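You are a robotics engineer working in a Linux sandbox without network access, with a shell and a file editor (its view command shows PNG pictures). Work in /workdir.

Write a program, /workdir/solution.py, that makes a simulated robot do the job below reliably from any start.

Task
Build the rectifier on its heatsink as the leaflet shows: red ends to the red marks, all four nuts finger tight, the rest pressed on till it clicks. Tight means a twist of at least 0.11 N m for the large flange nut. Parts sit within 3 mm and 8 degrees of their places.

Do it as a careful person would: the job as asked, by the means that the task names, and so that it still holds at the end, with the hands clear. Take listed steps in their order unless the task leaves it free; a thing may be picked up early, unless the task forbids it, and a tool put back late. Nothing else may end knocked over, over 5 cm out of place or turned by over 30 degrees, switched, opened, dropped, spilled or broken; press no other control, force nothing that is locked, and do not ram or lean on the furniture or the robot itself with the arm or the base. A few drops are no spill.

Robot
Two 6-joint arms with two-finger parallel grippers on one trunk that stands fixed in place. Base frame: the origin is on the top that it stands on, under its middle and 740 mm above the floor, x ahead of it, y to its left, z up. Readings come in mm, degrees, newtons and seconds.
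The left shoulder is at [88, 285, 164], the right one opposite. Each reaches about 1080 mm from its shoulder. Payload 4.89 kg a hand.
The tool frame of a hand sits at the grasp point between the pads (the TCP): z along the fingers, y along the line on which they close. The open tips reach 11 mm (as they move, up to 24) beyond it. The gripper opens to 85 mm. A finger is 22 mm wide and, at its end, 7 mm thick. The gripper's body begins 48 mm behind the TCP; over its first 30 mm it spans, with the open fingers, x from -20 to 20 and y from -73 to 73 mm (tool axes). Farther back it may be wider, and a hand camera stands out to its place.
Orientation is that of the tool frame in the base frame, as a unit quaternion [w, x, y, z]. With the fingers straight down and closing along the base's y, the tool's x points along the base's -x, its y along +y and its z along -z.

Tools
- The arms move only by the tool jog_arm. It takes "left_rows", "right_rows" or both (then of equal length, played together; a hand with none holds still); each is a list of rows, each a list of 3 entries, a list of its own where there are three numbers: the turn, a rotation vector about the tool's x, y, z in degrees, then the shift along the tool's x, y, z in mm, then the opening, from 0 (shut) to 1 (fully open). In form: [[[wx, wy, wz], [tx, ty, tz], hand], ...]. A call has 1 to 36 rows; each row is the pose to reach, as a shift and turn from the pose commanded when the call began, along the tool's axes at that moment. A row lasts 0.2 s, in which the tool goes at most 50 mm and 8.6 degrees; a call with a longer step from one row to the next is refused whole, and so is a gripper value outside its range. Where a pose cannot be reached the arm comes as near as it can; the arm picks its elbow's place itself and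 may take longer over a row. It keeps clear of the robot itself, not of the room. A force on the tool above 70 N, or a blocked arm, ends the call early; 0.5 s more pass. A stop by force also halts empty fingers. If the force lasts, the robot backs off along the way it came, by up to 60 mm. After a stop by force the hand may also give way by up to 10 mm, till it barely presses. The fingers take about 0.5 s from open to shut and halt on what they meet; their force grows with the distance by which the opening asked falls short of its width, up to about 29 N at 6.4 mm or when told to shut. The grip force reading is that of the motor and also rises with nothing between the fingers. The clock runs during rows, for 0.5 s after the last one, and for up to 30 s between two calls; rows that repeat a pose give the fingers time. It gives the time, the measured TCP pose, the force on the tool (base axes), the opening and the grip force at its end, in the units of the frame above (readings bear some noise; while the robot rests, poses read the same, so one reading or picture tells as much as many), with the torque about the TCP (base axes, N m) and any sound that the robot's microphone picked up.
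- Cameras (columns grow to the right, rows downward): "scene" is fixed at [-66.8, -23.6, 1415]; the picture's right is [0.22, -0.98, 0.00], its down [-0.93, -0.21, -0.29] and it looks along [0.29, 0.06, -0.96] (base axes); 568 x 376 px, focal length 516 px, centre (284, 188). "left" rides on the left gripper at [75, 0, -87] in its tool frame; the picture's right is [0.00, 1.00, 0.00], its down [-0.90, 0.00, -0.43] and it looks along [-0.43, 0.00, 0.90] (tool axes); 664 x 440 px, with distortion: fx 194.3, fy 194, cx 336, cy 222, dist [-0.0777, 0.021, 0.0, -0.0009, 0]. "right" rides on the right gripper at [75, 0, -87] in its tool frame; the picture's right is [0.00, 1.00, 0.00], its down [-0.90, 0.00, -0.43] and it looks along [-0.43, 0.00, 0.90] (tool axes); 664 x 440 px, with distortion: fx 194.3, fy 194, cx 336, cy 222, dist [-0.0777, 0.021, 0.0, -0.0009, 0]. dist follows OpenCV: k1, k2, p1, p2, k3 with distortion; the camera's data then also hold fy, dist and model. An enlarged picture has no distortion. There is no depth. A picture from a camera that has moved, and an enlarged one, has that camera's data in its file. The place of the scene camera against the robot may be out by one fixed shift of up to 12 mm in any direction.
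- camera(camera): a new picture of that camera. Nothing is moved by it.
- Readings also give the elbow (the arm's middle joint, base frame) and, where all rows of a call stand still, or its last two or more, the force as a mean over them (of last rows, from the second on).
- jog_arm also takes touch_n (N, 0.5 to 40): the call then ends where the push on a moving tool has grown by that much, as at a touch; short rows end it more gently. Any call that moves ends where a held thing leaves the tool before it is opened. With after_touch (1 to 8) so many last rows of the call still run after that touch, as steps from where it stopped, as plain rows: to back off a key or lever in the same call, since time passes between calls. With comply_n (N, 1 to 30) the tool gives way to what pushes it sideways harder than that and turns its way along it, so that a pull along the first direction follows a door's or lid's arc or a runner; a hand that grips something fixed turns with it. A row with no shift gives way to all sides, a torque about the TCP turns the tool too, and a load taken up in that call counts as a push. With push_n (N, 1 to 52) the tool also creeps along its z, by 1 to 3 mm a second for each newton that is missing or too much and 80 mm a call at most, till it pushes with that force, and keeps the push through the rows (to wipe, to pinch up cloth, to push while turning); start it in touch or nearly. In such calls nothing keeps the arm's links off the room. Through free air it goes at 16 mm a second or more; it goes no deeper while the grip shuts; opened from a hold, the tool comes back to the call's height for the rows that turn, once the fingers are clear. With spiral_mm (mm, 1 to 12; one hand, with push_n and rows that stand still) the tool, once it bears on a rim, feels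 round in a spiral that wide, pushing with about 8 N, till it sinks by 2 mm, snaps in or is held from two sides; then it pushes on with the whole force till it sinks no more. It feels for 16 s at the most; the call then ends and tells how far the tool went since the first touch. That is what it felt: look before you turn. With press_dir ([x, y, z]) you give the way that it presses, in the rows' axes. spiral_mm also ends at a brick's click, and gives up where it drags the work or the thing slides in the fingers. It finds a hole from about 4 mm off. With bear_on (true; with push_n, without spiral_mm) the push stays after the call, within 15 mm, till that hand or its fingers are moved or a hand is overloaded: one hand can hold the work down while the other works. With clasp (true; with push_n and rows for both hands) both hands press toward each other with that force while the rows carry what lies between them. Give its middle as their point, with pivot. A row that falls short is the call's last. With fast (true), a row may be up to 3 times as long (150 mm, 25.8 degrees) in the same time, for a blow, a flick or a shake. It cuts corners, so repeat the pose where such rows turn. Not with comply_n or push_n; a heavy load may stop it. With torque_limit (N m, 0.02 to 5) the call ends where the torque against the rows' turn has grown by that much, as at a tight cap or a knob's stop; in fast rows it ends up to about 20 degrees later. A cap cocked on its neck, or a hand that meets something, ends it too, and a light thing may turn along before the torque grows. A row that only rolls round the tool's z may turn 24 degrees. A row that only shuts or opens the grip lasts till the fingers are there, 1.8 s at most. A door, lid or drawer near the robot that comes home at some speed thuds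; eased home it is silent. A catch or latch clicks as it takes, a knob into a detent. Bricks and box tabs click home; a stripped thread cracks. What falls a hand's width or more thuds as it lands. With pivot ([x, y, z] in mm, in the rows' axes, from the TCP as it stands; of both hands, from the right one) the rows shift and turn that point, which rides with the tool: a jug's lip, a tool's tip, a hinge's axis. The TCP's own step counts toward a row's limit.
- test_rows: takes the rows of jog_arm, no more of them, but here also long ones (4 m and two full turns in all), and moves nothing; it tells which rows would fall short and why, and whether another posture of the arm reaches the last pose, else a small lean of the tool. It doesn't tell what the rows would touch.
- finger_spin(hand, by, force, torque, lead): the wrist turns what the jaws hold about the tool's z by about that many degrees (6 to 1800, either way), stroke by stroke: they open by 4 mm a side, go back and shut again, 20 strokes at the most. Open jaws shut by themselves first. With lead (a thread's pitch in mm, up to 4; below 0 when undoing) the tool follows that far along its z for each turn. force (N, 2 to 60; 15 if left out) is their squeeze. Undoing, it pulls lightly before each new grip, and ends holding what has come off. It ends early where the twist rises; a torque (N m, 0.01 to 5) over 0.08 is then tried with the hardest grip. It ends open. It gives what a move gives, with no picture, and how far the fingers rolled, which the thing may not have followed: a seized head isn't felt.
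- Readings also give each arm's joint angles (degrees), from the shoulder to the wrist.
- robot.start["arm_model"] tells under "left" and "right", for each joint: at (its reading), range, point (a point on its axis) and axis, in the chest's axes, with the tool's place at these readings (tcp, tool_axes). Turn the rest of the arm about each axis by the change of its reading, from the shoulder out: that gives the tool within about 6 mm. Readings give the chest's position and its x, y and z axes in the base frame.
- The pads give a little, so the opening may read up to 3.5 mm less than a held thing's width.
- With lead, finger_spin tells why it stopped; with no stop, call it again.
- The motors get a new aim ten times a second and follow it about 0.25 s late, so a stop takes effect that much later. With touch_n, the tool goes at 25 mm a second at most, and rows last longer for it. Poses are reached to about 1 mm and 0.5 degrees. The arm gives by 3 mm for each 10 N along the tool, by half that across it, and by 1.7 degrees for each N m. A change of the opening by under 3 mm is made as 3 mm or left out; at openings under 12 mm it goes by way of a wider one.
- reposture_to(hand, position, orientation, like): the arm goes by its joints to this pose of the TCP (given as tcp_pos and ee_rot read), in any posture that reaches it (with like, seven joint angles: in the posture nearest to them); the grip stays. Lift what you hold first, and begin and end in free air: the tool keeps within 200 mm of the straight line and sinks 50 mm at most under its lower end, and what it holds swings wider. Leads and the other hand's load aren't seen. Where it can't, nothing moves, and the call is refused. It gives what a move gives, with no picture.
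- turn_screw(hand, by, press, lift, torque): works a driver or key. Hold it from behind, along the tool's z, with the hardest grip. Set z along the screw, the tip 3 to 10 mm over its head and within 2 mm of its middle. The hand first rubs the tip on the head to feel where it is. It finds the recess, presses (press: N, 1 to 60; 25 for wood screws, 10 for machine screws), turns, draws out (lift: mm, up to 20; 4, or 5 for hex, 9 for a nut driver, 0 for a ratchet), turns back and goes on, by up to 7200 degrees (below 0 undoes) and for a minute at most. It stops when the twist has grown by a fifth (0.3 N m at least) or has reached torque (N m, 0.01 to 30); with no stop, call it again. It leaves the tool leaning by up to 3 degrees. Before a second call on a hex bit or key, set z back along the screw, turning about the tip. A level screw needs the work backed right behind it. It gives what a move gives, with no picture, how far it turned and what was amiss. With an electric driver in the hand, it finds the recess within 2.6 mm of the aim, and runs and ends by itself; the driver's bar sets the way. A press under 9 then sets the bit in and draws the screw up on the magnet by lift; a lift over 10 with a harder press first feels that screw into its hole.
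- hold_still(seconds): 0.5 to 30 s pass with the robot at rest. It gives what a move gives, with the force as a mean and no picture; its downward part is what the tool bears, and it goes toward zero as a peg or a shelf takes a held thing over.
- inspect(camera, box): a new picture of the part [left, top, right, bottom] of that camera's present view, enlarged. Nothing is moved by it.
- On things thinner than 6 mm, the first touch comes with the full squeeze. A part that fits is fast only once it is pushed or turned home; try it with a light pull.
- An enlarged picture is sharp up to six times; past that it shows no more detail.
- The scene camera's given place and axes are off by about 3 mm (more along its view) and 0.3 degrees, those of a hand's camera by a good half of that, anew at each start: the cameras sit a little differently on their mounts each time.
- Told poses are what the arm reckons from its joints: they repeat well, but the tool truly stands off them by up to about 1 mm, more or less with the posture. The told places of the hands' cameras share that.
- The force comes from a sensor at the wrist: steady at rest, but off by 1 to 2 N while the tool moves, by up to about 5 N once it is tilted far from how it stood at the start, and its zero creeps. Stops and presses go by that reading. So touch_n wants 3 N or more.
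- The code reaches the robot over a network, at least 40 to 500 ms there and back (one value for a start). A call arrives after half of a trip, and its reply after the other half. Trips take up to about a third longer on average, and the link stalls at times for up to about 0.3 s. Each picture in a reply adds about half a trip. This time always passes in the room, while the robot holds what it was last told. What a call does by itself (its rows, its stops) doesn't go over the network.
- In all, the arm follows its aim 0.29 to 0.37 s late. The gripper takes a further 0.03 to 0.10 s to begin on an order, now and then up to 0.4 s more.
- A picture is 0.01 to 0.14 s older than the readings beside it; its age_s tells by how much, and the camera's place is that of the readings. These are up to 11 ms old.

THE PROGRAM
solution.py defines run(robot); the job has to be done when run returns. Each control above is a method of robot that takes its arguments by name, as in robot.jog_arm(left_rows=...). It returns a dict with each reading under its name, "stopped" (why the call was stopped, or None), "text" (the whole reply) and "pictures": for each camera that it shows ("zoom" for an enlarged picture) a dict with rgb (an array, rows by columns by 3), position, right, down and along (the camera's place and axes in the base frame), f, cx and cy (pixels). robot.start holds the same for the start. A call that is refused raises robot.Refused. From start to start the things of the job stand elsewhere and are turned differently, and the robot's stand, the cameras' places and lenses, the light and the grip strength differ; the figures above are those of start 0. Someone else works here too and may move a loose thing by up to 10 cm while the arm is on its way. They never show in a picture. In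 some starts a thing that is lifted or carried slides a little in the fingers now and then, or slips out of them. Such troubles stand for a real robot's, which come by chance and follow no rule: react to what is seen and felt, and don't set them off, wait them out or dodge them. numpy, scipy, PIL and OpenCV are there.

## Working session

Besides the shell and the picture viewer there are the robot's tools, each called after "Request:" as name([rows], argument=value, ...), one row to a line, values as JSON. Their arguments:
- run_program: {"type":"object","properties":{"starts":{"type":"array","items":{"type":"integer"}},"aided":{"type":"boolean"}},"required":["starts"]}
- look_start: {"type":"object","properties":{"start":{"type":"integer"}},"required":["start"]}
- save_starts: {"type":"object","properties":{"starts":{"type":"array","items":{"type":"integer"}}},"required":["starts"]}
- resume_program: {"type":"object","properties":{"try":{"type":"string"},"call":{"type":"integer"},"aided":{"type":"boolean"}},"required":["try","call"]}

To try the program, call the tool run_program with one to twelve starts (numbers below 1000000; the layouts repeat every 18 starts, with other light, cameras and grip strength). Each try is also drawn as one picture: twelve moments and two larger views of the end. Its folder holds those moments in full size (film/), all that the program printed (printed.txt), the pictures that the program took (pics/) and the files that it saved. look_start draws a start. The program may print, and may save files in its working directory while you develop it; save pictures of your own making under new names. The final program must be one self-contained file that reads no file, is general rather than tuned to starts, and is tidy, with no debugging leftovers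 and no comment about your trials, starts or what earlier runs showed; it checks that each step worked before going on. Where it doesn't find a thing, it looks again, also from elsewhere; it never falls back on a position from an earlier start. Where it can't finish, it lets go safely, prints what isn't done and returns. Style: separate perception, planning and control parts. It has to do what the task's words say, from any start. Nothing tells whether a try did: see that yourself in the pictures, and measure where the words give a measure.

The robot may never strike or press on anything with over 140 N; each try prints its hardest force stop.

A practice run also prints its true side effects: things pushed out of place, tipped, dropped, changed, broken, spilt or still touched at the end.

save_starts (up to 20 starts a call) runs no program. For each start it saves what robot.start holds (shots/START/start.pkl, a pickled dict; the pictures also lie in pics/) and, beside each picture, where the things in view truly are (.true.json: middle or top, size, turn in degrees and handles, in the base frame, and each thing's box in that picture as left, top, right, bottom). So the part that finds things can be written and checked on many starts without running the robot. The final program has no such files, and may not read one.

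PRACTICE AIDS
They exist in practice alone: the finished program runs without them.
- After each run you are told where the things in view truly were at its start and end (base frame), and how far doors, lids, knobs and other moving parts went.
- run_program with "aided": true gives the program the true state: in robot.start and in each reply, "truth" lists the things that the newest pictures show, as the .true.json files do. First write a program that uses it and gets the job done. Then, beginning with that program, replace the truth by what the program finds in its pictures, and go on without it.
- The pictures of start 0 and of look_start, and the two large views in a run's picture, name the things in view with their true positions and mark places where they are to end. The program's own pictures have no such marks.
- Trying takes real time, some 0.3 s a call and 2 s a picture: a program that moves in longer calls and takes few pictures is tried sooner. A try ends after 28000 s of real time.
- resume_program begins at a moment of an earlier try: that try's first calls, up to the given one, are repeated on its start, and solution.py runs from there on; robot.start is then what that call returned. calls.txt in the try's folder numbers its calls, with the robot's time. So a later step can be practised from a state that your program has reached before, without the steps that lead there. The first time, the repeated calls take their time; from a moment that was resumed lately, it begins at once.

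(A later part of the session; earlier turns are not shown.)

View /workdir/runs/002_start4/pics/000_scene.png

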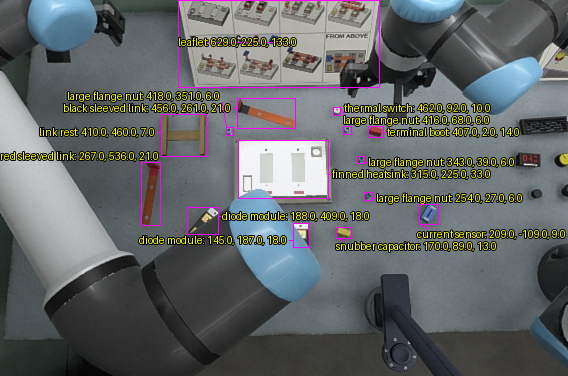

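View /workdir/runs/002_start4/pics/000_right.png

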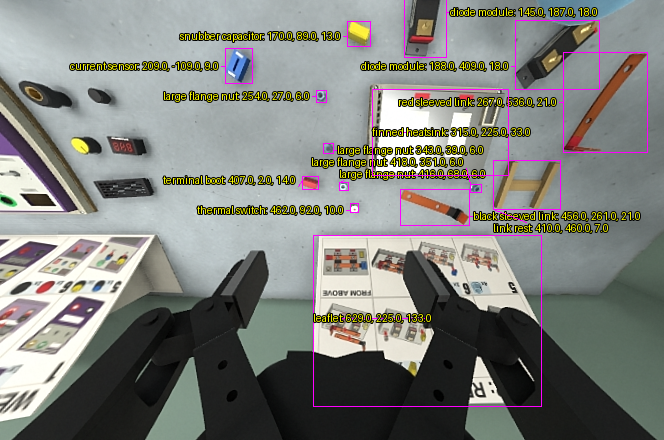

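```bash
cd /workdir; ls -R runs | head; grep -h heatsink -r shots/4/pics/*.true.json | python3 -c "
import sys,json
for l in sys.stdin:
    try:
        for t in json.loads(l)['things']:
            if 'heats' in t['name']: print(t)
    except Exception as e: print(e)
"; python3 -c "
import json
for c in ['scene','left','right']:
    for t in json.load(open(f'shots/4/pics/000_{c}.true.json'))['things']:
        if 'heats' in t['name']: print(t)
"
```

```text
runs:
002_start4

runs/002_start4:
pics

runs/002_start4/pics:
000_left.json
000_left.png
000_right.json
{'name': 'finned heatsink', 'centre': [315.0, 225.0, 33.0], 'size': [200.0, 130.0, 49.0], 'yaw': -90.0, 'tilt': 0, 'foot_top_z': [8.0, 57.0], 'box': [31, 7, 220, 120]}
{'name': 'finned heatsink', 'centre': [315.0, 225.0, 33.0], 'size': [200.0, 130.0, 49.0], 'yaw': -90.0, 'tilt': 0, 'foot_top_z': [8.0, 57.0], 'box': [372, 89, 508, 175]}
{'name': 'finned heatsink', 'centre': [315.0, 225.0, 33.0], 'size': [200.0, 130.0, 49.0], 'yaw': -90.0, 'tilt': 0, 'foot_top_z': [8.0, 57.0], 'box': [238, 140, 328, 198]}
{'name': 'finned heatsink', 'centre': [315.0, 225.0, 33.0], 'size': [200.0, 130.0, 49.0], 'yaw': -90.0, 'tilt': 0, 'foot_top_z': [8.0, 57.0], 'box': [238, 140, 328, 198]}
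{'name': 'finned heatsink', 'centre': [315.0, 225.0, 33.0], 'size': [200.0, 130.0, 49.0], 'yaw': -90.0, 'tilt': 0, 'foot_top_z': [8.0, 57.0], 'box': [31, 7, 220, 120]}
{'name': 'finned heatsink', 'centre': [315.0, 225.0, 33.0], 'size': [200.0, 130.0, 49.0], 'yaw': -90.0, 'tilt': 0, 'foot_top_z': [8.0, 57.0], 'box': [372, 89, 508, 175]}
```

```bash
cd /workdir; mkdir -p dev; cat > dev/base.py <<'EOF'
import numpy as np, cv2, math, pickle, json
from scipy.spatial.transform import Rotation as Rot

def qmat(q): return Rot.from_quat([q[1],q[2],q[3],q[0]]).as_matrix()
def Rz(d): return Rot.from_euler('z',d,degrees=True).as_matrix()
def Ry(d): return Rot.from_euler('y',d,degrees=True).as_matrix()
def Rx(d): return Rot.from_euler('x',d,degrees=True).as_matrix()
DOWN=np.diag([-1.,1.,-1.])
def down(yaw=0,pitch=0): return Rz(yaw)@DOWN@Ry(pitch)
class Arm:
    def __init__(s,robot,name):
        s.r=robot; s.n=name; s.read(robot.start); s.open=min(1,s.width/85.)
    def read(s,d):
        s.last=d
        s.p=np.array(d[s.n+'_tcp_pos'],float); s.R=qmat(d[s.n+'_ee_rot']); s.width=d[s.n+'_grip_width']
        s.F=np.array(d[s.n+'_wrist_force']); s.T=np.array(d[s.n+'_ft_torque'])
    def jog(s,rows,**k):
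        d=s.r.jog_arm(**{s.n+'_rows':rows},**k); s.read(d); return d
    def move(s,p,R=None,op=None,step=40,rstep=8,**k):
        p=np.array(p,float)
        if R is None: R=s.R
        if op is not None: s.open=op
        while True:
            dp=s.R.T@(p-s.p); w=Rot.from_matrix(s.R.T@R).as_rotvec(degrees=True)
            n=max(1,int(np.ceil(max(np.linalg.norm(dp)/step,np.linalg.norm(w)/rstep))))
            rows=[[list(w*i/n),list(dp*i/n),s.open] for i in range(1,min(n,36)+1)]
            d=s.jog(rows,**k)
            if n<=36 or d['stopped']: return d
EOF
cat dev/base.py > solution.py; cat >> solution.py <<'EOF'
def run(robot):
    R=Arm(robot,'right'); L=Arm(robot,'left')
    d=L.move([400,700,350]); print(d['text']); print(d.keys(), list(d['pictures']))
    d=R.move([400,225,330],down(0,-45)); print(d['text'])
    d=robot.camera(camera='right'); print(d['text'])
    for box in [[170,20,500,240],[220,40,340,120],[330,40,450,120],[220,110,340,190],[330,110,450,190]]:
        d=robot.inspect(camera='right',box=box); print(d['text']); print({k:(v if k!='rgb' else v.shape) for k,v in d['pictures']['zoom'].items()})
    d=R.move([390,225,200],down(0,0)); print(d['text'])
    d=robot.camera(camera='right')
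    for box in [[170,20,500,240],[220,40,340,120],[330,40,450,120],[220,110,340,190],[330,110,450,190]]:
        d=robot.inspect(camera='right',box=box)
EOF
```

```text
(no output)
```

Request:
run_program(starts=[4], aided=true)

```text
start 4: the program ran to its end; ended at 13 s after 15 calls; force stops 0; side effects: none; picture: runs/003_start4/film.png
truly, at the start (base frame, mm): red sleeved link middle [267.0, 536.0, 21.0], turned -7.0 degrees; black sleeved link middle [456.0, 261.0, 21.0], turned 71.0 degrees; diode module middle [188.0, 409.0, 18.0], turned -130.0 degrees; large flange nut middle [254.0, 27.0, 6.0], turned -47.0 degrees; large flange nut middle [416.0, 68.0, 6.0], turned -144.0 degrees; diode module middle [145.0, 187.0, 18.0], turned 89.0 degrees; large flange nut middle [418.0, 351.0, 6.0], turned 178.0 degrees; large flange nut middle [343.0, 39.0, 6.0], turned -23.0 degrees; terminal boot middle [407.0, 2.0, 14.0], turned 162.0 degrees; current sensor middle [209.0, -109.0, 9.0], turned -125.0 degrees; thermal switch middle [462.0, 92.0, 10.0], turned -50.0 degrees; snubber capacitor middle [170.0, 89.0, 13.0], turned -20.0 degrees; finned heatsink middle [315.0, 225.0, 33.0], turned -90.0 degrees; link rest middle [410.0, 460.0, 7.0], turned -90.0 degrees; leaflet middle [629.0, 225.0, 133.0], turned -90.0 degrees
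truly, at the end (base frame, mm): red sleeved link middle [267.0, 536.0, 21.0], turned -7.0 degrees; black sleeved link middle [456.0, 261.0, 21.0], turned 71.0 degrees; diode module middle [188.0, 409.0, 18.0], turned -130.0 degrees; large flange nut middle [254.0, 27.0, 6.0], turned -47.0 degrees; large flange nut middle [416.0, 68.0, 6.0], turned -144.0 degrees; diode module middle [145.0, 187.0, 18.0], turned 89.0 degrees; large flange nut middle [418.0, 351.0, 6.0], turned 178.0 degrees; large flange nut middle [343.0, 39.0, 6.0], turned -23.0 degrees; terminal boot middle [407.0, 2.0, 14.0], turned 162.0 degrees; current sensor middle [209.0, -109.0, 9.0], turned -125.0 degrees; thermal switch middle [462.0, 92.0, 10.0], turned -50.0 degrees; snubber capacitor middle [170.0, 89.0, 13.0], turned -20.0 degrees; finned heatsink middle [315.0, 225.0, 33.0], turned -90.0 degrees; leaflet middle [629.0, 225.0, 133.0], turned -90.0 degrees; link rest middle [410.0, 460.0, 7.0], turned -90.0 degrees
he other arm; short by 15.0 mm and 4.0 degrees)
right joints allow a turn about the tool's z of: [120.0, -220.0]
chest position: [-0.1, 0.1, 164.1]
chest axes: [[1.0, 0.0001, 0.0], [-0.0001, 1.0, 0.0], [0.0, 0.0, 1.0]]
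taken
1.86 times; it has an f, cx and cy of its own
{'position': array([285.4, 181.7, 356. ]), 'right': array([ 0.0018,  1.    , -0.0017]), 'down': array([5.152e-01, 5.000e-04, 8.570e-01]), 'along': array([ 0.857 , -0.0025, -0.5152]), 'f': 361.1, 'cx': 332.6, 'cy': 405.2, 'age_s': 0.042, 'rgb': (441, 664, 3)}
4.84 times; it has an f, cx and cy of its own
{'position': array([285.4, 181.7, 356. ]), 'right': array([ 0.0018,  1.    , -0.0018]), 'down': array([5.153e-01, 6.000e-04, 8.570e-01]), 'along': array([ 0.857 , -0.0025, -0.5153]), 'f': 940.0, 'cx': 621.3, 'cy': 944.9, 'age_s': 0.045, 'rgb': (441, 664, 3)}
4.82 times; it has an f, cx and cy of its own
{'position': array([285.4, 181.7, 356. ]), 'right': array([ 0.0018,  1.    , -0.0019]), 'down': array([5.153e-01, 6.000e-04, 8.570e-01]), 'along': array([ 0.857 , -0.0026, -0.5153]), 'f': 935.6, 'cx': 51.3, 'cy': 942.6, 'age_s': 0.045, 'rgb': (441, 664, 3)}
5.16 times; it has an f, cx and cy of its own
{'position': array([285.4, 181.7, 356. ]), 'right': array([ 0.0018,  1.    , -0.0018]), 'down': array([5.153e-01, 6.000e-04, 8.570e-01]), 'along': array([ 0.857 , -0.0026, -0.5153]), 'f': 1002.1, 'cx': 634.1, 'cy': 606.0, 'age_s': 0.042, 'rgb': (441, 664, 3)}
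5.15 times; it has an f, cx and cy of its own
{'position': array([285.4, 181.7, 356. ]), 'right': array([ 0.0018,  1.    , -0.0018]), 'down': array([5.153e-01, 6.000e-04, 8.570e-01]), 'along': array([ 0.857 , -0.0026, -0.5153]), 'f': 999.7, 'cx': 39.2, 'cy': 605.6, 'age_s': 0.052, 'rgb': (441, 664, 3)}
clock: 9.2
left_tcp_pos: [400.1, 700.5, 350.4]
left_ee_rot: [0.0, 0.001, 1.0, 0.0]
left_wrist_force: [0.4, -0.5, 0.1]
left_ft_torque: [0.05, 0.05, 0.0]
left_grip_width: 85.1
left_finger_force: 0.1
left_joint angles: [-57.2, -9.7, 0.0, 98.3, 88.6, 90.0, -57.3]
left_elbow: [27.0, 355.8, 583.0]
right_tcp_pos: [389.9, 226.2, 200.0]
right_ee_rot: [0.003, -0.001, 1.0, 0.0]
right_wrist_force: [0.5, 0.1, 0.4]
right_ft_torque: [-0.02, 0.06, 0.0]
right_grip_width: 85.1
right_finger_force: 0.0
right_joint angles: [52.4, 32.5, 0.0, 69.3, 102.1, 90.3, 52.3]
right_elbow: [194.2, -234.9, 521.9]
right joints allow a turn about the tool's z of: [120.0, -220.0]
chest position: [-0.1, 0.1, 164.1]
chest axes: [[1.0, 0.0, 0.0], [0.0, 1.0, 0.0], [0.0, 0.0, 1.0]]
```

```bash
cd /workdir; ls runs/003_start4 runs/003_start4/pics; cat runs/003_start4/calls.txt | cut -c1-200; head -60 runs/003_start4/printed.txt
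```

```text
runs/003_start4:
calls.txt
film
film.png
pics
printed.txt
solution.py

runs/003_start4/pics:
000_left.json
000_left.png
000_right.json
000_right.png
000_scene.json
000_scene.png
003_right.json
003_right.png
004_zoom.json
004_zoom.png
005_zoom.json
005_zoom.png
007_zoom.json
007_zoom.png
008_zoom.json
008_zoom.png
009_zoom.json
009_zoom.png
011_right.json
011_right.png
012_zoom.json
012_zoom.png
013_zoom.json
013_zoom.png
015_zoom.json
015_zoom.png
016_zoom.json
016_zoom.png
017_zoom.json
017_zoom.png
1 1.8 s jog_arm
2 3.9 s jog_arm
3 4.2 s camera
4 4.8 s inspect
5 5.3 s inspect
6 6.0 s inspect
7 6.5 s inspect
8 7.1 s inspect
9 9.2 s jog_arm
10 9.7 s camera
11 10.2 s inspect
12 10.8 s inspect
13 11.3 s inspect
14 11.8 s inspect
15 12.4 s inspect
clock: 1.8
left_tcp_pos: [400.1, 699.9, 350.7]
left_ee_rot: [0.001, 0.001, 1.0, -0.001]
left_wrist_force: [0.3, -0.2, -0.1]
left_ft_torque: [0.02, 0.03, 0.0]
left_grip_width: 85.1
left_finger_force: 0.0
left_joint angles: [-57.2, -9.8, 0.0, 98.3, 88.5, 89.9, -57.3]
left_elbow: [27.0, 355.1, 582.8]
right_tcp_pos: [384.7, 52.9, 309.6]
right_ee_rot: [0.0, 0.0, 1.0, 0.0]
right_wrist_force: [0.0, -0.1, 0.0]
right_ft_torque: [0.01, 0.01, -0.01]
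right_grip_width: 85.1
right_finger_force: 0.0
right_joint angles: [42.0, 9.1, 0.0, 85.6, 94.7, 90.0, 42.0]
right_elbow: [104.9, -370.1, 584.1]
left joints allow a turn about the tool's z of: [110.0, -230.0]
chest position: [-0.1, 0.1, 164.1]
chest axes: [[1.0, 0.0001, 0.0], [-0.0001, 1.0, 0.0], [0.0, 0.0, 1.0]]
dict_keys(['stopped', 'text', 'clock', 'left_tcp_pos', 'left_ee_rot', 'left_wrist_force', 'left_ft_torque', 'left_grip_width', 'left_finger_force', 'left_joint angles', 'left_elbow', 'right_tcp_pos', 'right_ee_rot', 'right_wrist_force', 'right_ft_torque', 'right_grip_width', 'right_finger_force', 'right_joint angles', 'right_elbow', "left joints allow a turn about the tool's z of", 'chest position', 'chest axes', 'truth', 'pictures']) []
clock: 3.9
left_tcp_pos: [400.0, 700.6, 350.3]
left_ee_rot: [0.0, 0.0, 1.0, 0.0]
left_wrist_force: [0.5, -0.8, 0.1]
left_ft_torque: [0.09, 0.06, 0.0]
left_grip_width: 85.1
left_finger_force: 0.0
left_joint angles: [-57.2, -9.7, 0.0, 98.3, 88.6, 90.0, -57.3]
left_elbow: [27.0, 355.8, 583.0]
right_tcp_pos: [396.2, 181.8, 324.6]
right_ee_rot: [0.287, 0.001, 0.958, -0.002]
right_wrist_force: [0.2, 0.6, -0.2]
right_ft_torque: [-0.08, -0.03, -0.05]
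right_grip_width: 85.1
right_finger_force: 0.0
right_joint angles: [59.2, 19.4, 0.0, 80.8, 118.6, 118.4, 54.7]
right_elbow: [125.9, -295.1, 565.1]
right hand out of reach, approached as far as the arm can: row 5 (row 5: the arm would meet the other arm; short by 15.0 mm and 4.0 degrees)
right joints allow a turn about the tool's z of: [120.0, -220.0]
chest position: [-0.1, 0.1, 164.1]
chest axes: [[1.0, 0.0001, 0.0], [-0.0001, 1.0, 0.0], [0.0, 0.0, 1.0]]
taken
1.86 times; it has an f, cx and cy of its own
{'position': array([285.4, 181.7, 356. ]), 'right': array([ 0.0018,  1.    , -0.0017]), 'down': array([5.152e-01, 5.000e-04, 8.570e-01]), 'along': array([ 0.857 , -0.0025, -0.5152]), 'f': 361.1, 'cx': 332.6, 'cy': 405.2, 'age_s': 0.042, 'rgb': (441, 664, 3)}
4.84 times; it has an f, cx and cy of its own
{'position': array([285.4, 181.7, 356. ]), 'right': array([ 0.0018,  1.    , -0.0018]), 'down': array([5.153e-01, 6.000e-04, 8.570e-01]), 'along': array([ 0.857 , -0.0025, -0.5153]), 'f': 940.0, 'cx': 621.3, 'cy': 944.9, 'age_s': 0.045, 'rgb': (441, 664, 3)}
4.82 times; it has an f, cx and cy of its own
{'position': array([285.4, 181.7, 356. ]), 'right': array([ 0.0018,  1.    , -0.0019]), 'down': array([5.153e-01, 6.000e-04, 8.570e-01]), 'along': array([ 0.857 , -0.0026, -0.5153]), 'f': 935.6, 'cx': 51.3, 'cy': 942.6, 'age_s': 0.045, 'rgb': (441, 664, 3)}
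5.16 times; it has an f, cx and cy of its own
{'position': array([285.4, 181.7, 356. ]), 'right': array([ 0.0018,  1.    , -0.0018]), 'down': array([5.153e-01, 6.000e-04, 8.570e-01]), 'along': array([ 0.857 , -0.0026, -0.5153]), 'f': 1002.1, 'cx': 634.1, 'cy': 606.0, 'age_s': 0.042, 'rgb': (441, 664, 3)}
5.15 times; it has an f, cx and cy of its own
{'position': array([285.4, 181.7, 356. ]), 'right': array([ 0.0018,  1.    , -0.0018]), 'down': array([5.153e-01, 6.000e-04, 8.570e-01]), 'along': array([ 0.857 , -0.0026, -0.5153]), 'f': 999.7, 'cx': 39.2, 'cy': 605.6, 'age_s': 0.052, 'rgb': (441, 664, 3)}
clock: 9.2
left_tcp_pos: [400.1, 700.5, 350.4]
left_ee_rot: [0.0, 0.001, 1.0, 0.0]
left_wrist_force: [0.4, -0.5, 0.1]
left_ft_torque: [0.05, 0.05, 0.0]
left_grip_width: 85.1
left_finger_force: 0.1
```

View /workdir/runs/003_start4/film.png

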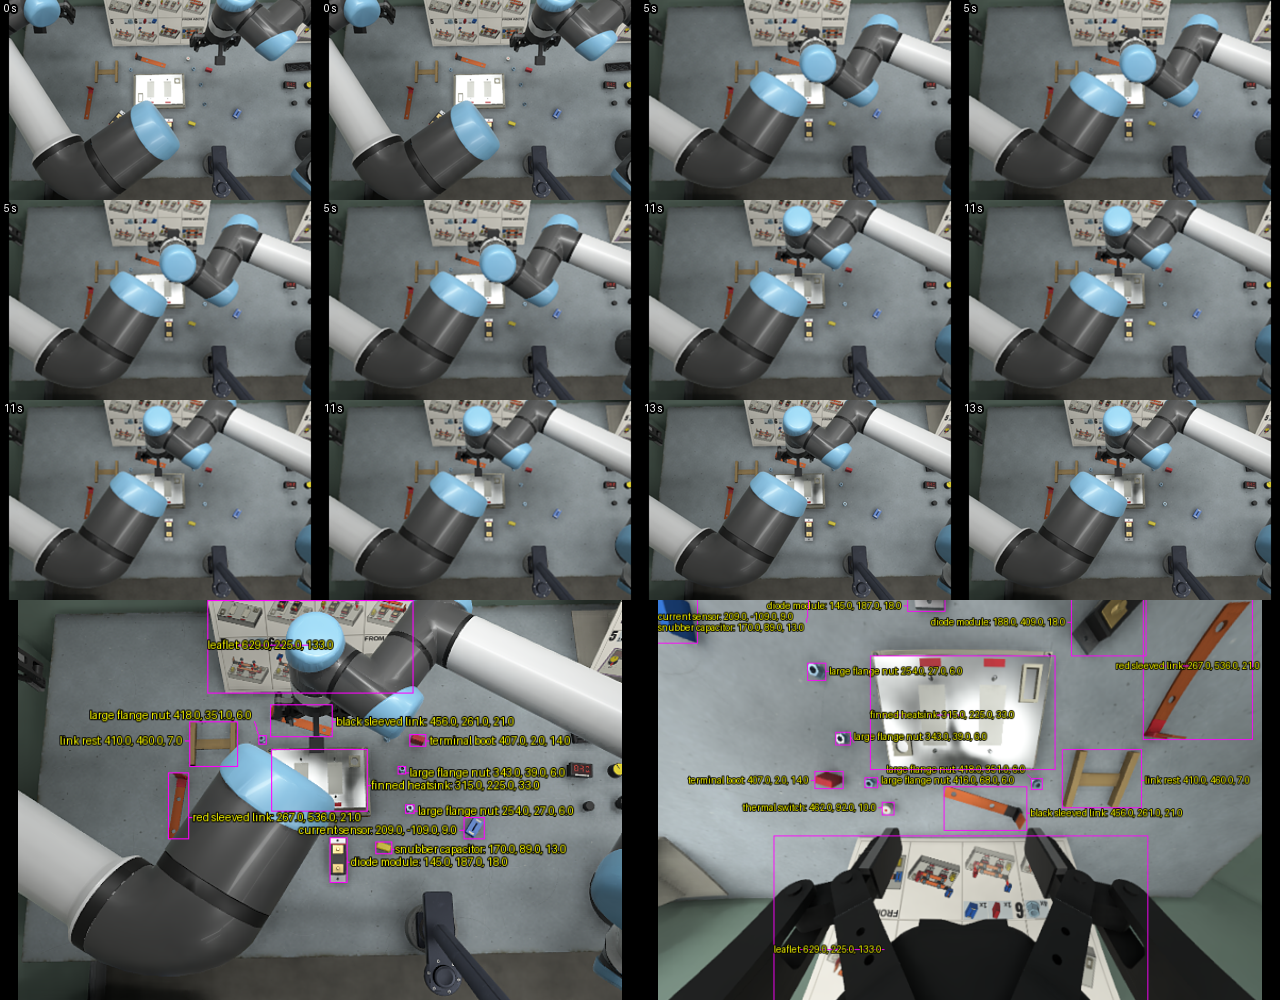

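```bash
cd /workdir; cat > dev/mont.py <<'EOF'
import sys
from PIL import Image
def mont(files,out,cols=2,rot=False,scale=1):
    ims=[Image.open(f).convert('RGB') for f in files]
    if rot: ims=[i.rotate(180) for i in ims]
    if scale!=1: ims=[i.resize((int(i.width*scale),int(i.height*scale)),Image.LANCZOS) for i in ims]
    w=max(i.width for i in ims);h=max(i.height for i in ims)
    W=Image.new('RGB',(w*cols,h*((len(ims)+cols-1)//cols)))
    for k,i in enumerate(ims): W.paste(i,((k%cols)*w,(k//cols)*h))
    W.save(out)
if __name__=='__main__':
    a=sys.argv[1:]
    mont(a[4:],a[0],int(a[1]),a[2]=='1',float(a[3]))
EOF
cd runs/003_start4/pics; python3 ../../../dev/mont.py /workdir/v/a.png 2 1 1 009_zoom.png 008_zoom.png 007_zoom.png 005_zoom.png 004_zoom.png 003_right.png;  python3 ../../../dev/mont.py /workdir/v/b.png 2 1 1 017_zoom.png 016_zoom.png 015_zoom.png 013_zoom.png 012_zoom.png 011_right.png
```

```text
(no output)
```

View /workdir/v/a.png

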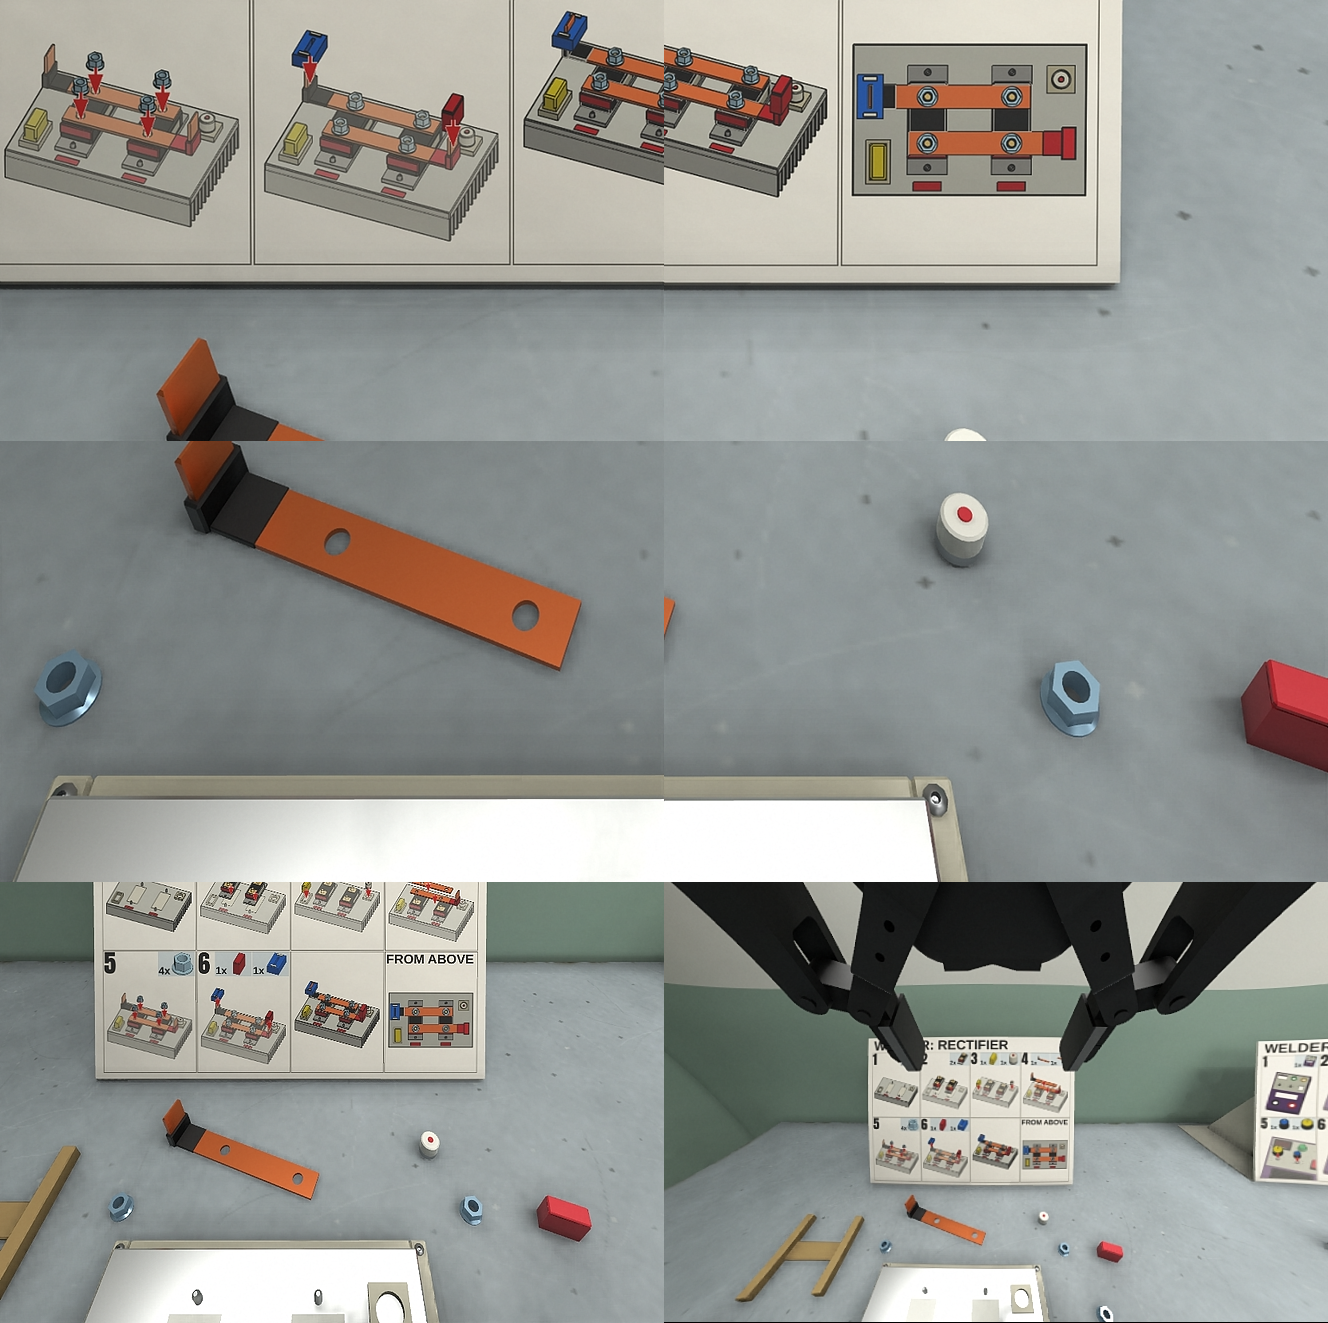

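View /workdir/v/b.png

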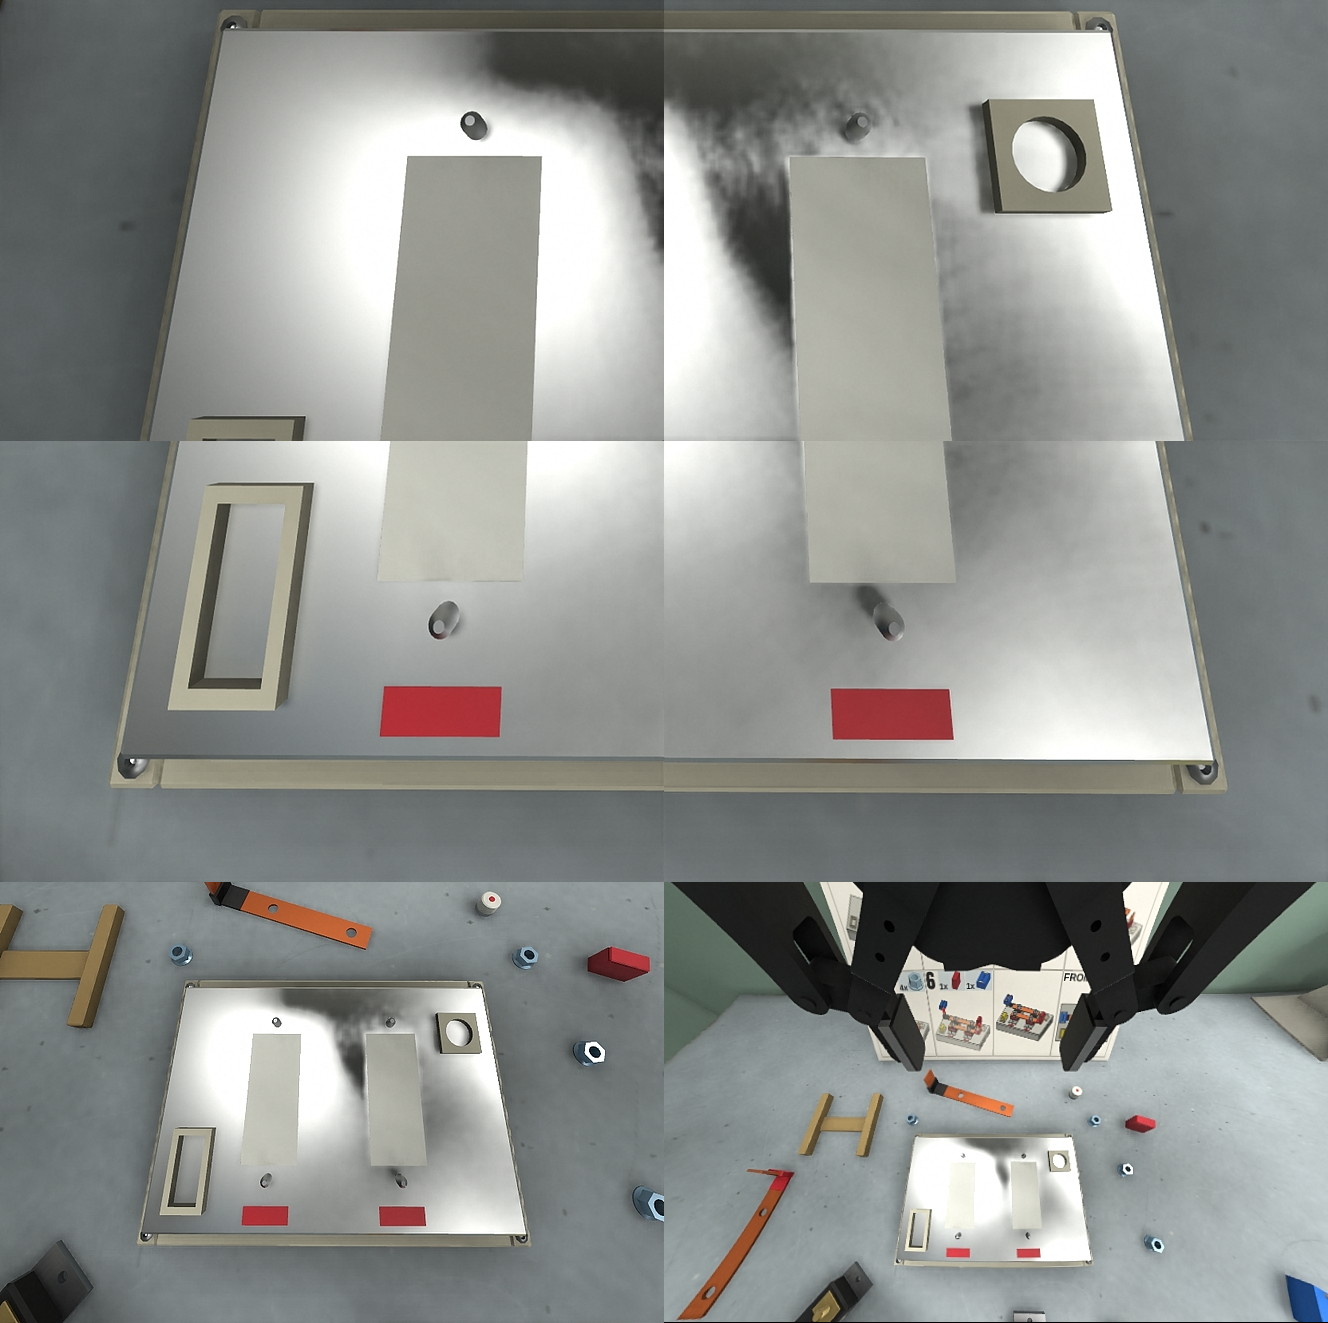

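```bash
cd /workdir; cat >> dev/base.py <<'EOF'

CAM_P=np.array([75.,0,-87]); _a=math.radians(25.5)
CAM_R=np.array([[0,1,0],[-math.cos(_a),0,-math.sin(_a)],[-math.sin(_a),0,math.cos(_a)]]).T
def raw_px(arm,P):
    q=((np.atleast_2d(P)-arm.p)@arm.R-CAM_P)@CAM_R
    x=q[:,0]/q[:,2]; y=q[:,1]/q[:,2]; r2=x*x+y*y; k=1-0.0777*r2+0.021*r2*r2
    return np.c_[336+194.3*(x*k-0.0009*(r2+2*x*x)),222+194*(y*k-0.0018*x*y)],q[:,2]
def zoom(arm,P,size):
    uv,z=raw_px(arm,P); u,v=uv[0]; h=max(36.6,194*size/z[0]/2); w=h*664/440
    box=[max(0,u-w),max(0,v-h),min(664,u+w),min(440,v+h)]
    d=arm.r.inspect(camera=arm.n,box=[int(round(b)) for b in box]); return d
def truth(d,name):
    return [t for t in d['truth'] if name in t['name']] if isinstance(d['truth'],list) else [t for t in d['truth']['things'] if name in t['name']]
LOG=[]
def keep(tag,d,arm):
    p=dict(list(d['pictures'].values())[0]); p['tag']=tag; p['tcp']=arm.p.copy(); p['R']=arm.R.copy(); p['truth']=d.get('truth'); p['arm']=arm.n; p['width']=arm.width
    LOG.append(p)
def dump(name='log.pkl'):
    pickle.dump(LOG,open(name,'wb'))
def note(d):
    for l in d['text'].split('\n'):
        if not l.startswith(('clock','left_','right_','chest')) and 'joints allow' not in l: print('   !',l)
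EOF
cat dev/base.py > solution.py; cat >> solution.py <<'EOF'
def run(robot):
    R=Arm(robot,'right'); L=Arm(robot,'left')
    print(type(robot.start['truth']))
    note(L.move([300,800,400]))
    d=R.move([420,120,300],down(0,-30)); note(d)
    for P in [(660,330,200),(660,120,200)]:
        keep('leaf',zoom(R,P,130),R)
    parts={'nut':(254,27,6,25),'boot':(407,2,14,45),'sensor':(209,-109,9,50),'switch':(462,92,10,30),'cap':(170,89,13,45),'blink':(456,261,15,110),'module':(145,187,18,90)}
    for n,(x,y,z,sz) in parts.items():
        for yaw,pitch,back,h in [(0,0,-75,90),(0,-25,10,70),(90,-25,10,70),(-90,-25,10,70)]:
            if n in('cap','module') and yaw==0 and pitch: continue
            Rt=down(yaw,pitch); p=np.array([x,y,h+z+20])-Rz(yaw)@np.array([back,0,0])
            if n in('switch','blink','boot') and back<0: p[0]-=30
            note(R.move([R.p[0],R.p[1],max(R.p[2],170)]))
            note(R.move([p[0],p[1],max(p[2],170)],Rt))
            note(R.move(p,Rt))
            robot.hold_still(seconds=0.5); R.read(robot.hold_still(seconds=0.5))
            keep(n,zoom(R,(x,y,z),sz),R)
    dump()
EOF
```

```text
(no output)
```

Request:
run_program(starts=[4], aided=true)

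```text
start 4: the program crashed; ended at 193 s after 124 calls; force stops 0; side effects: none; picture: runs/004_start4/film.png
truly, at the start (base frame, mm): red sleeved link middle [267.0, 536.0, 21.0], turned -7.0 degrees; black sleeved link middle [456.0, 261.0, 21.0], turned 71.0 degrees; diode module middle [188.0, 409.0, 18.0], turned -130.0 degrees; large flange nut middle [254.0, 27.0, 6.0], turned -47.0 degrees; large flange nut middle [416.0, 68.0, 6.0], turned -144.0 degrees; diode module middle [145.0, 187.0, 18.0], turned 89.0 degrees; large flange nut middle [418.0, 351.0, 6.0], turned 178.0 degrees; large flange nut middle [343.0, 39.0, 6.0], turned -23.0 degrees; terminal boot middle [407.0, 2.0, 14.0], turned 162.0 degrees; current sensor middle [209.0, -109.0, 9.0], turned -125.0 degrees; thermal switch middle [462.0, 92.0, 10.0], turned -50.0 degrees; snubber capacitor middle [170.0, 89.0, 13.0], turned -20.0 degrees; finned heatsink middle [315.0, 225.0, 33.0], turned -90.0 degrees; link rest middle [410.0, 460.0, 7.0], turned -90.0 degrees; leaflet middle [629.0, 225.0, 133.0], turned -90.0 degrees
truly, at the end (base frame, mm): red sleeved link middle [267.0, 536.0, 21.0], turned -7.0 degrees; black sleeved link middle [456.0, 261.0, 21.0], turned 71.0 degrees; diode module middle [188.0, 409.0, 18.0], turned -130.0 degrees; large flange nut middle [254.0, 27.0, 6.0], turned -47.0 degrees; large flange nut middle [416.0, 68.0, 6.0], turned -144.0 degrees; diode module middle [145.0, 187.0, 18.0], turned 89.0 degrees; large flange nut middle [418.0, 351.0, 6.0], turned 178.0 degrees; large flange nut middle [343.0, 39.0, 6.0], turned -23.0 degrees; terminal boot middle [407.0, 2.0, 14.0], turned 162.0 degrees; current sensor middle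 [209.0, -109.0, 9.0], turned -125.0 degrees; thermal switch middle [462.0, 92.0, 10.0], turned -50.0 degrees; snubber capacitor middle [170.0, 89.0, 13.0], turned -20.0 degrees; finned heatsink middle [315.0, 225.0, 33.0], turned -90.0 degrees
<class 'list'>
   ! right hand out of reach, approached as far as the arm can: row 18 (row 18: joint 6 at its end (1 is at the shoulder); short by 1.0 mm and 6.0 degrees)
   ! right hand out of reach, approached as far as the arm can: row 1 (row 1: joint 6 at its end (1 is at the shoulder); short by 11.0 mm and 7.0 degrees)
   ! right hand out of reach, approached as far as the arm can: row 1 (row 1: joint 6 at its end (1 is at the shoulder); short by 12.0 mm and 8.0 degrees)
   ! right hand out of reach, approached as far as the arm can: row 1 (row 1: joint 6 at its end (1 is at the shoulder); short by 12.0 mm and 8.0 degrees)
   ! right hand out of reach, approached as far as the arm can: row 1 (row 1: joint 6 at its end (1 is at the shoulder); short by 9.0 mm and 7.0 degrees)
   ! right hand out of reach, approached as far as the arm can: row 1 (row 1: joint 6 at its end (1 is at the shoulder); short by 10.0 mm and 7.0 degrees)
   ! right hand out of reach, approached as far as the arm can: row 20 (row 20: joint 6 at its end (1 is at the shoulder); short by 2.0 mm and 9.0 degrees)
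   ! right hand out of reach, approached as far as the arm can: row 1 (row 1: joint 6 at its end (1 is at the shoulder); short by 12.0 mm and 6.0 degrees)
   ! right hand out of reach, approached as far as the arm can: row 1 (row 1: joint 6 at its end (1 is at the shoulder); short by 22.0 mm and 8.0 degrees)
   ! right hand out of reach, approached as far as the arm can: row 1 (row 1: joint 6 at its end (1 is at the shoulder); short by 22.0 mm and 8.0 degrees)
Traceback (most recent call last):
  File "solution.py", line 68, in run
    keep(n,zoom(R,(x,y,z),sz),R)
           ~~~~^^^^^^^^^^^^^^
  File "solution.py", line 39, in zoom
    d=arm.r.inspect(camera=arm.n,box=[int(round(b)) for b in box]); return d
Refused: 106265221 is not a number from 0 to 440
```

```bash
cd /workdir/runs/004_start4/pics; ls *zoom.png | tr '\n' ' '; f=($(ls *zoom.png)); python3 ../../../dev/mont.py /workdir/v/a.png 2 1 1 ${f[@]:0:6}; python3 ../../../dev/mont.py /workdir/v/b.png 4 1 0.7 ${f[@]:6:16}
```

```text
003_zoom.png 004_zoom.png 012_zoom.png 019_zoom.png 027_zoom.png 034_zoom.png 042_zoom.png 049_zoom.png 056_zoom.png 064_zoom.png 072_zoom.png 079_zoom.png 087_zoom.png 094_zoom.png 102_zoom.png 109_zoom.png 116_zoom.png 123_zoom.png 130_zoom.png 137_zoom.png 144_zoom.png 
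```

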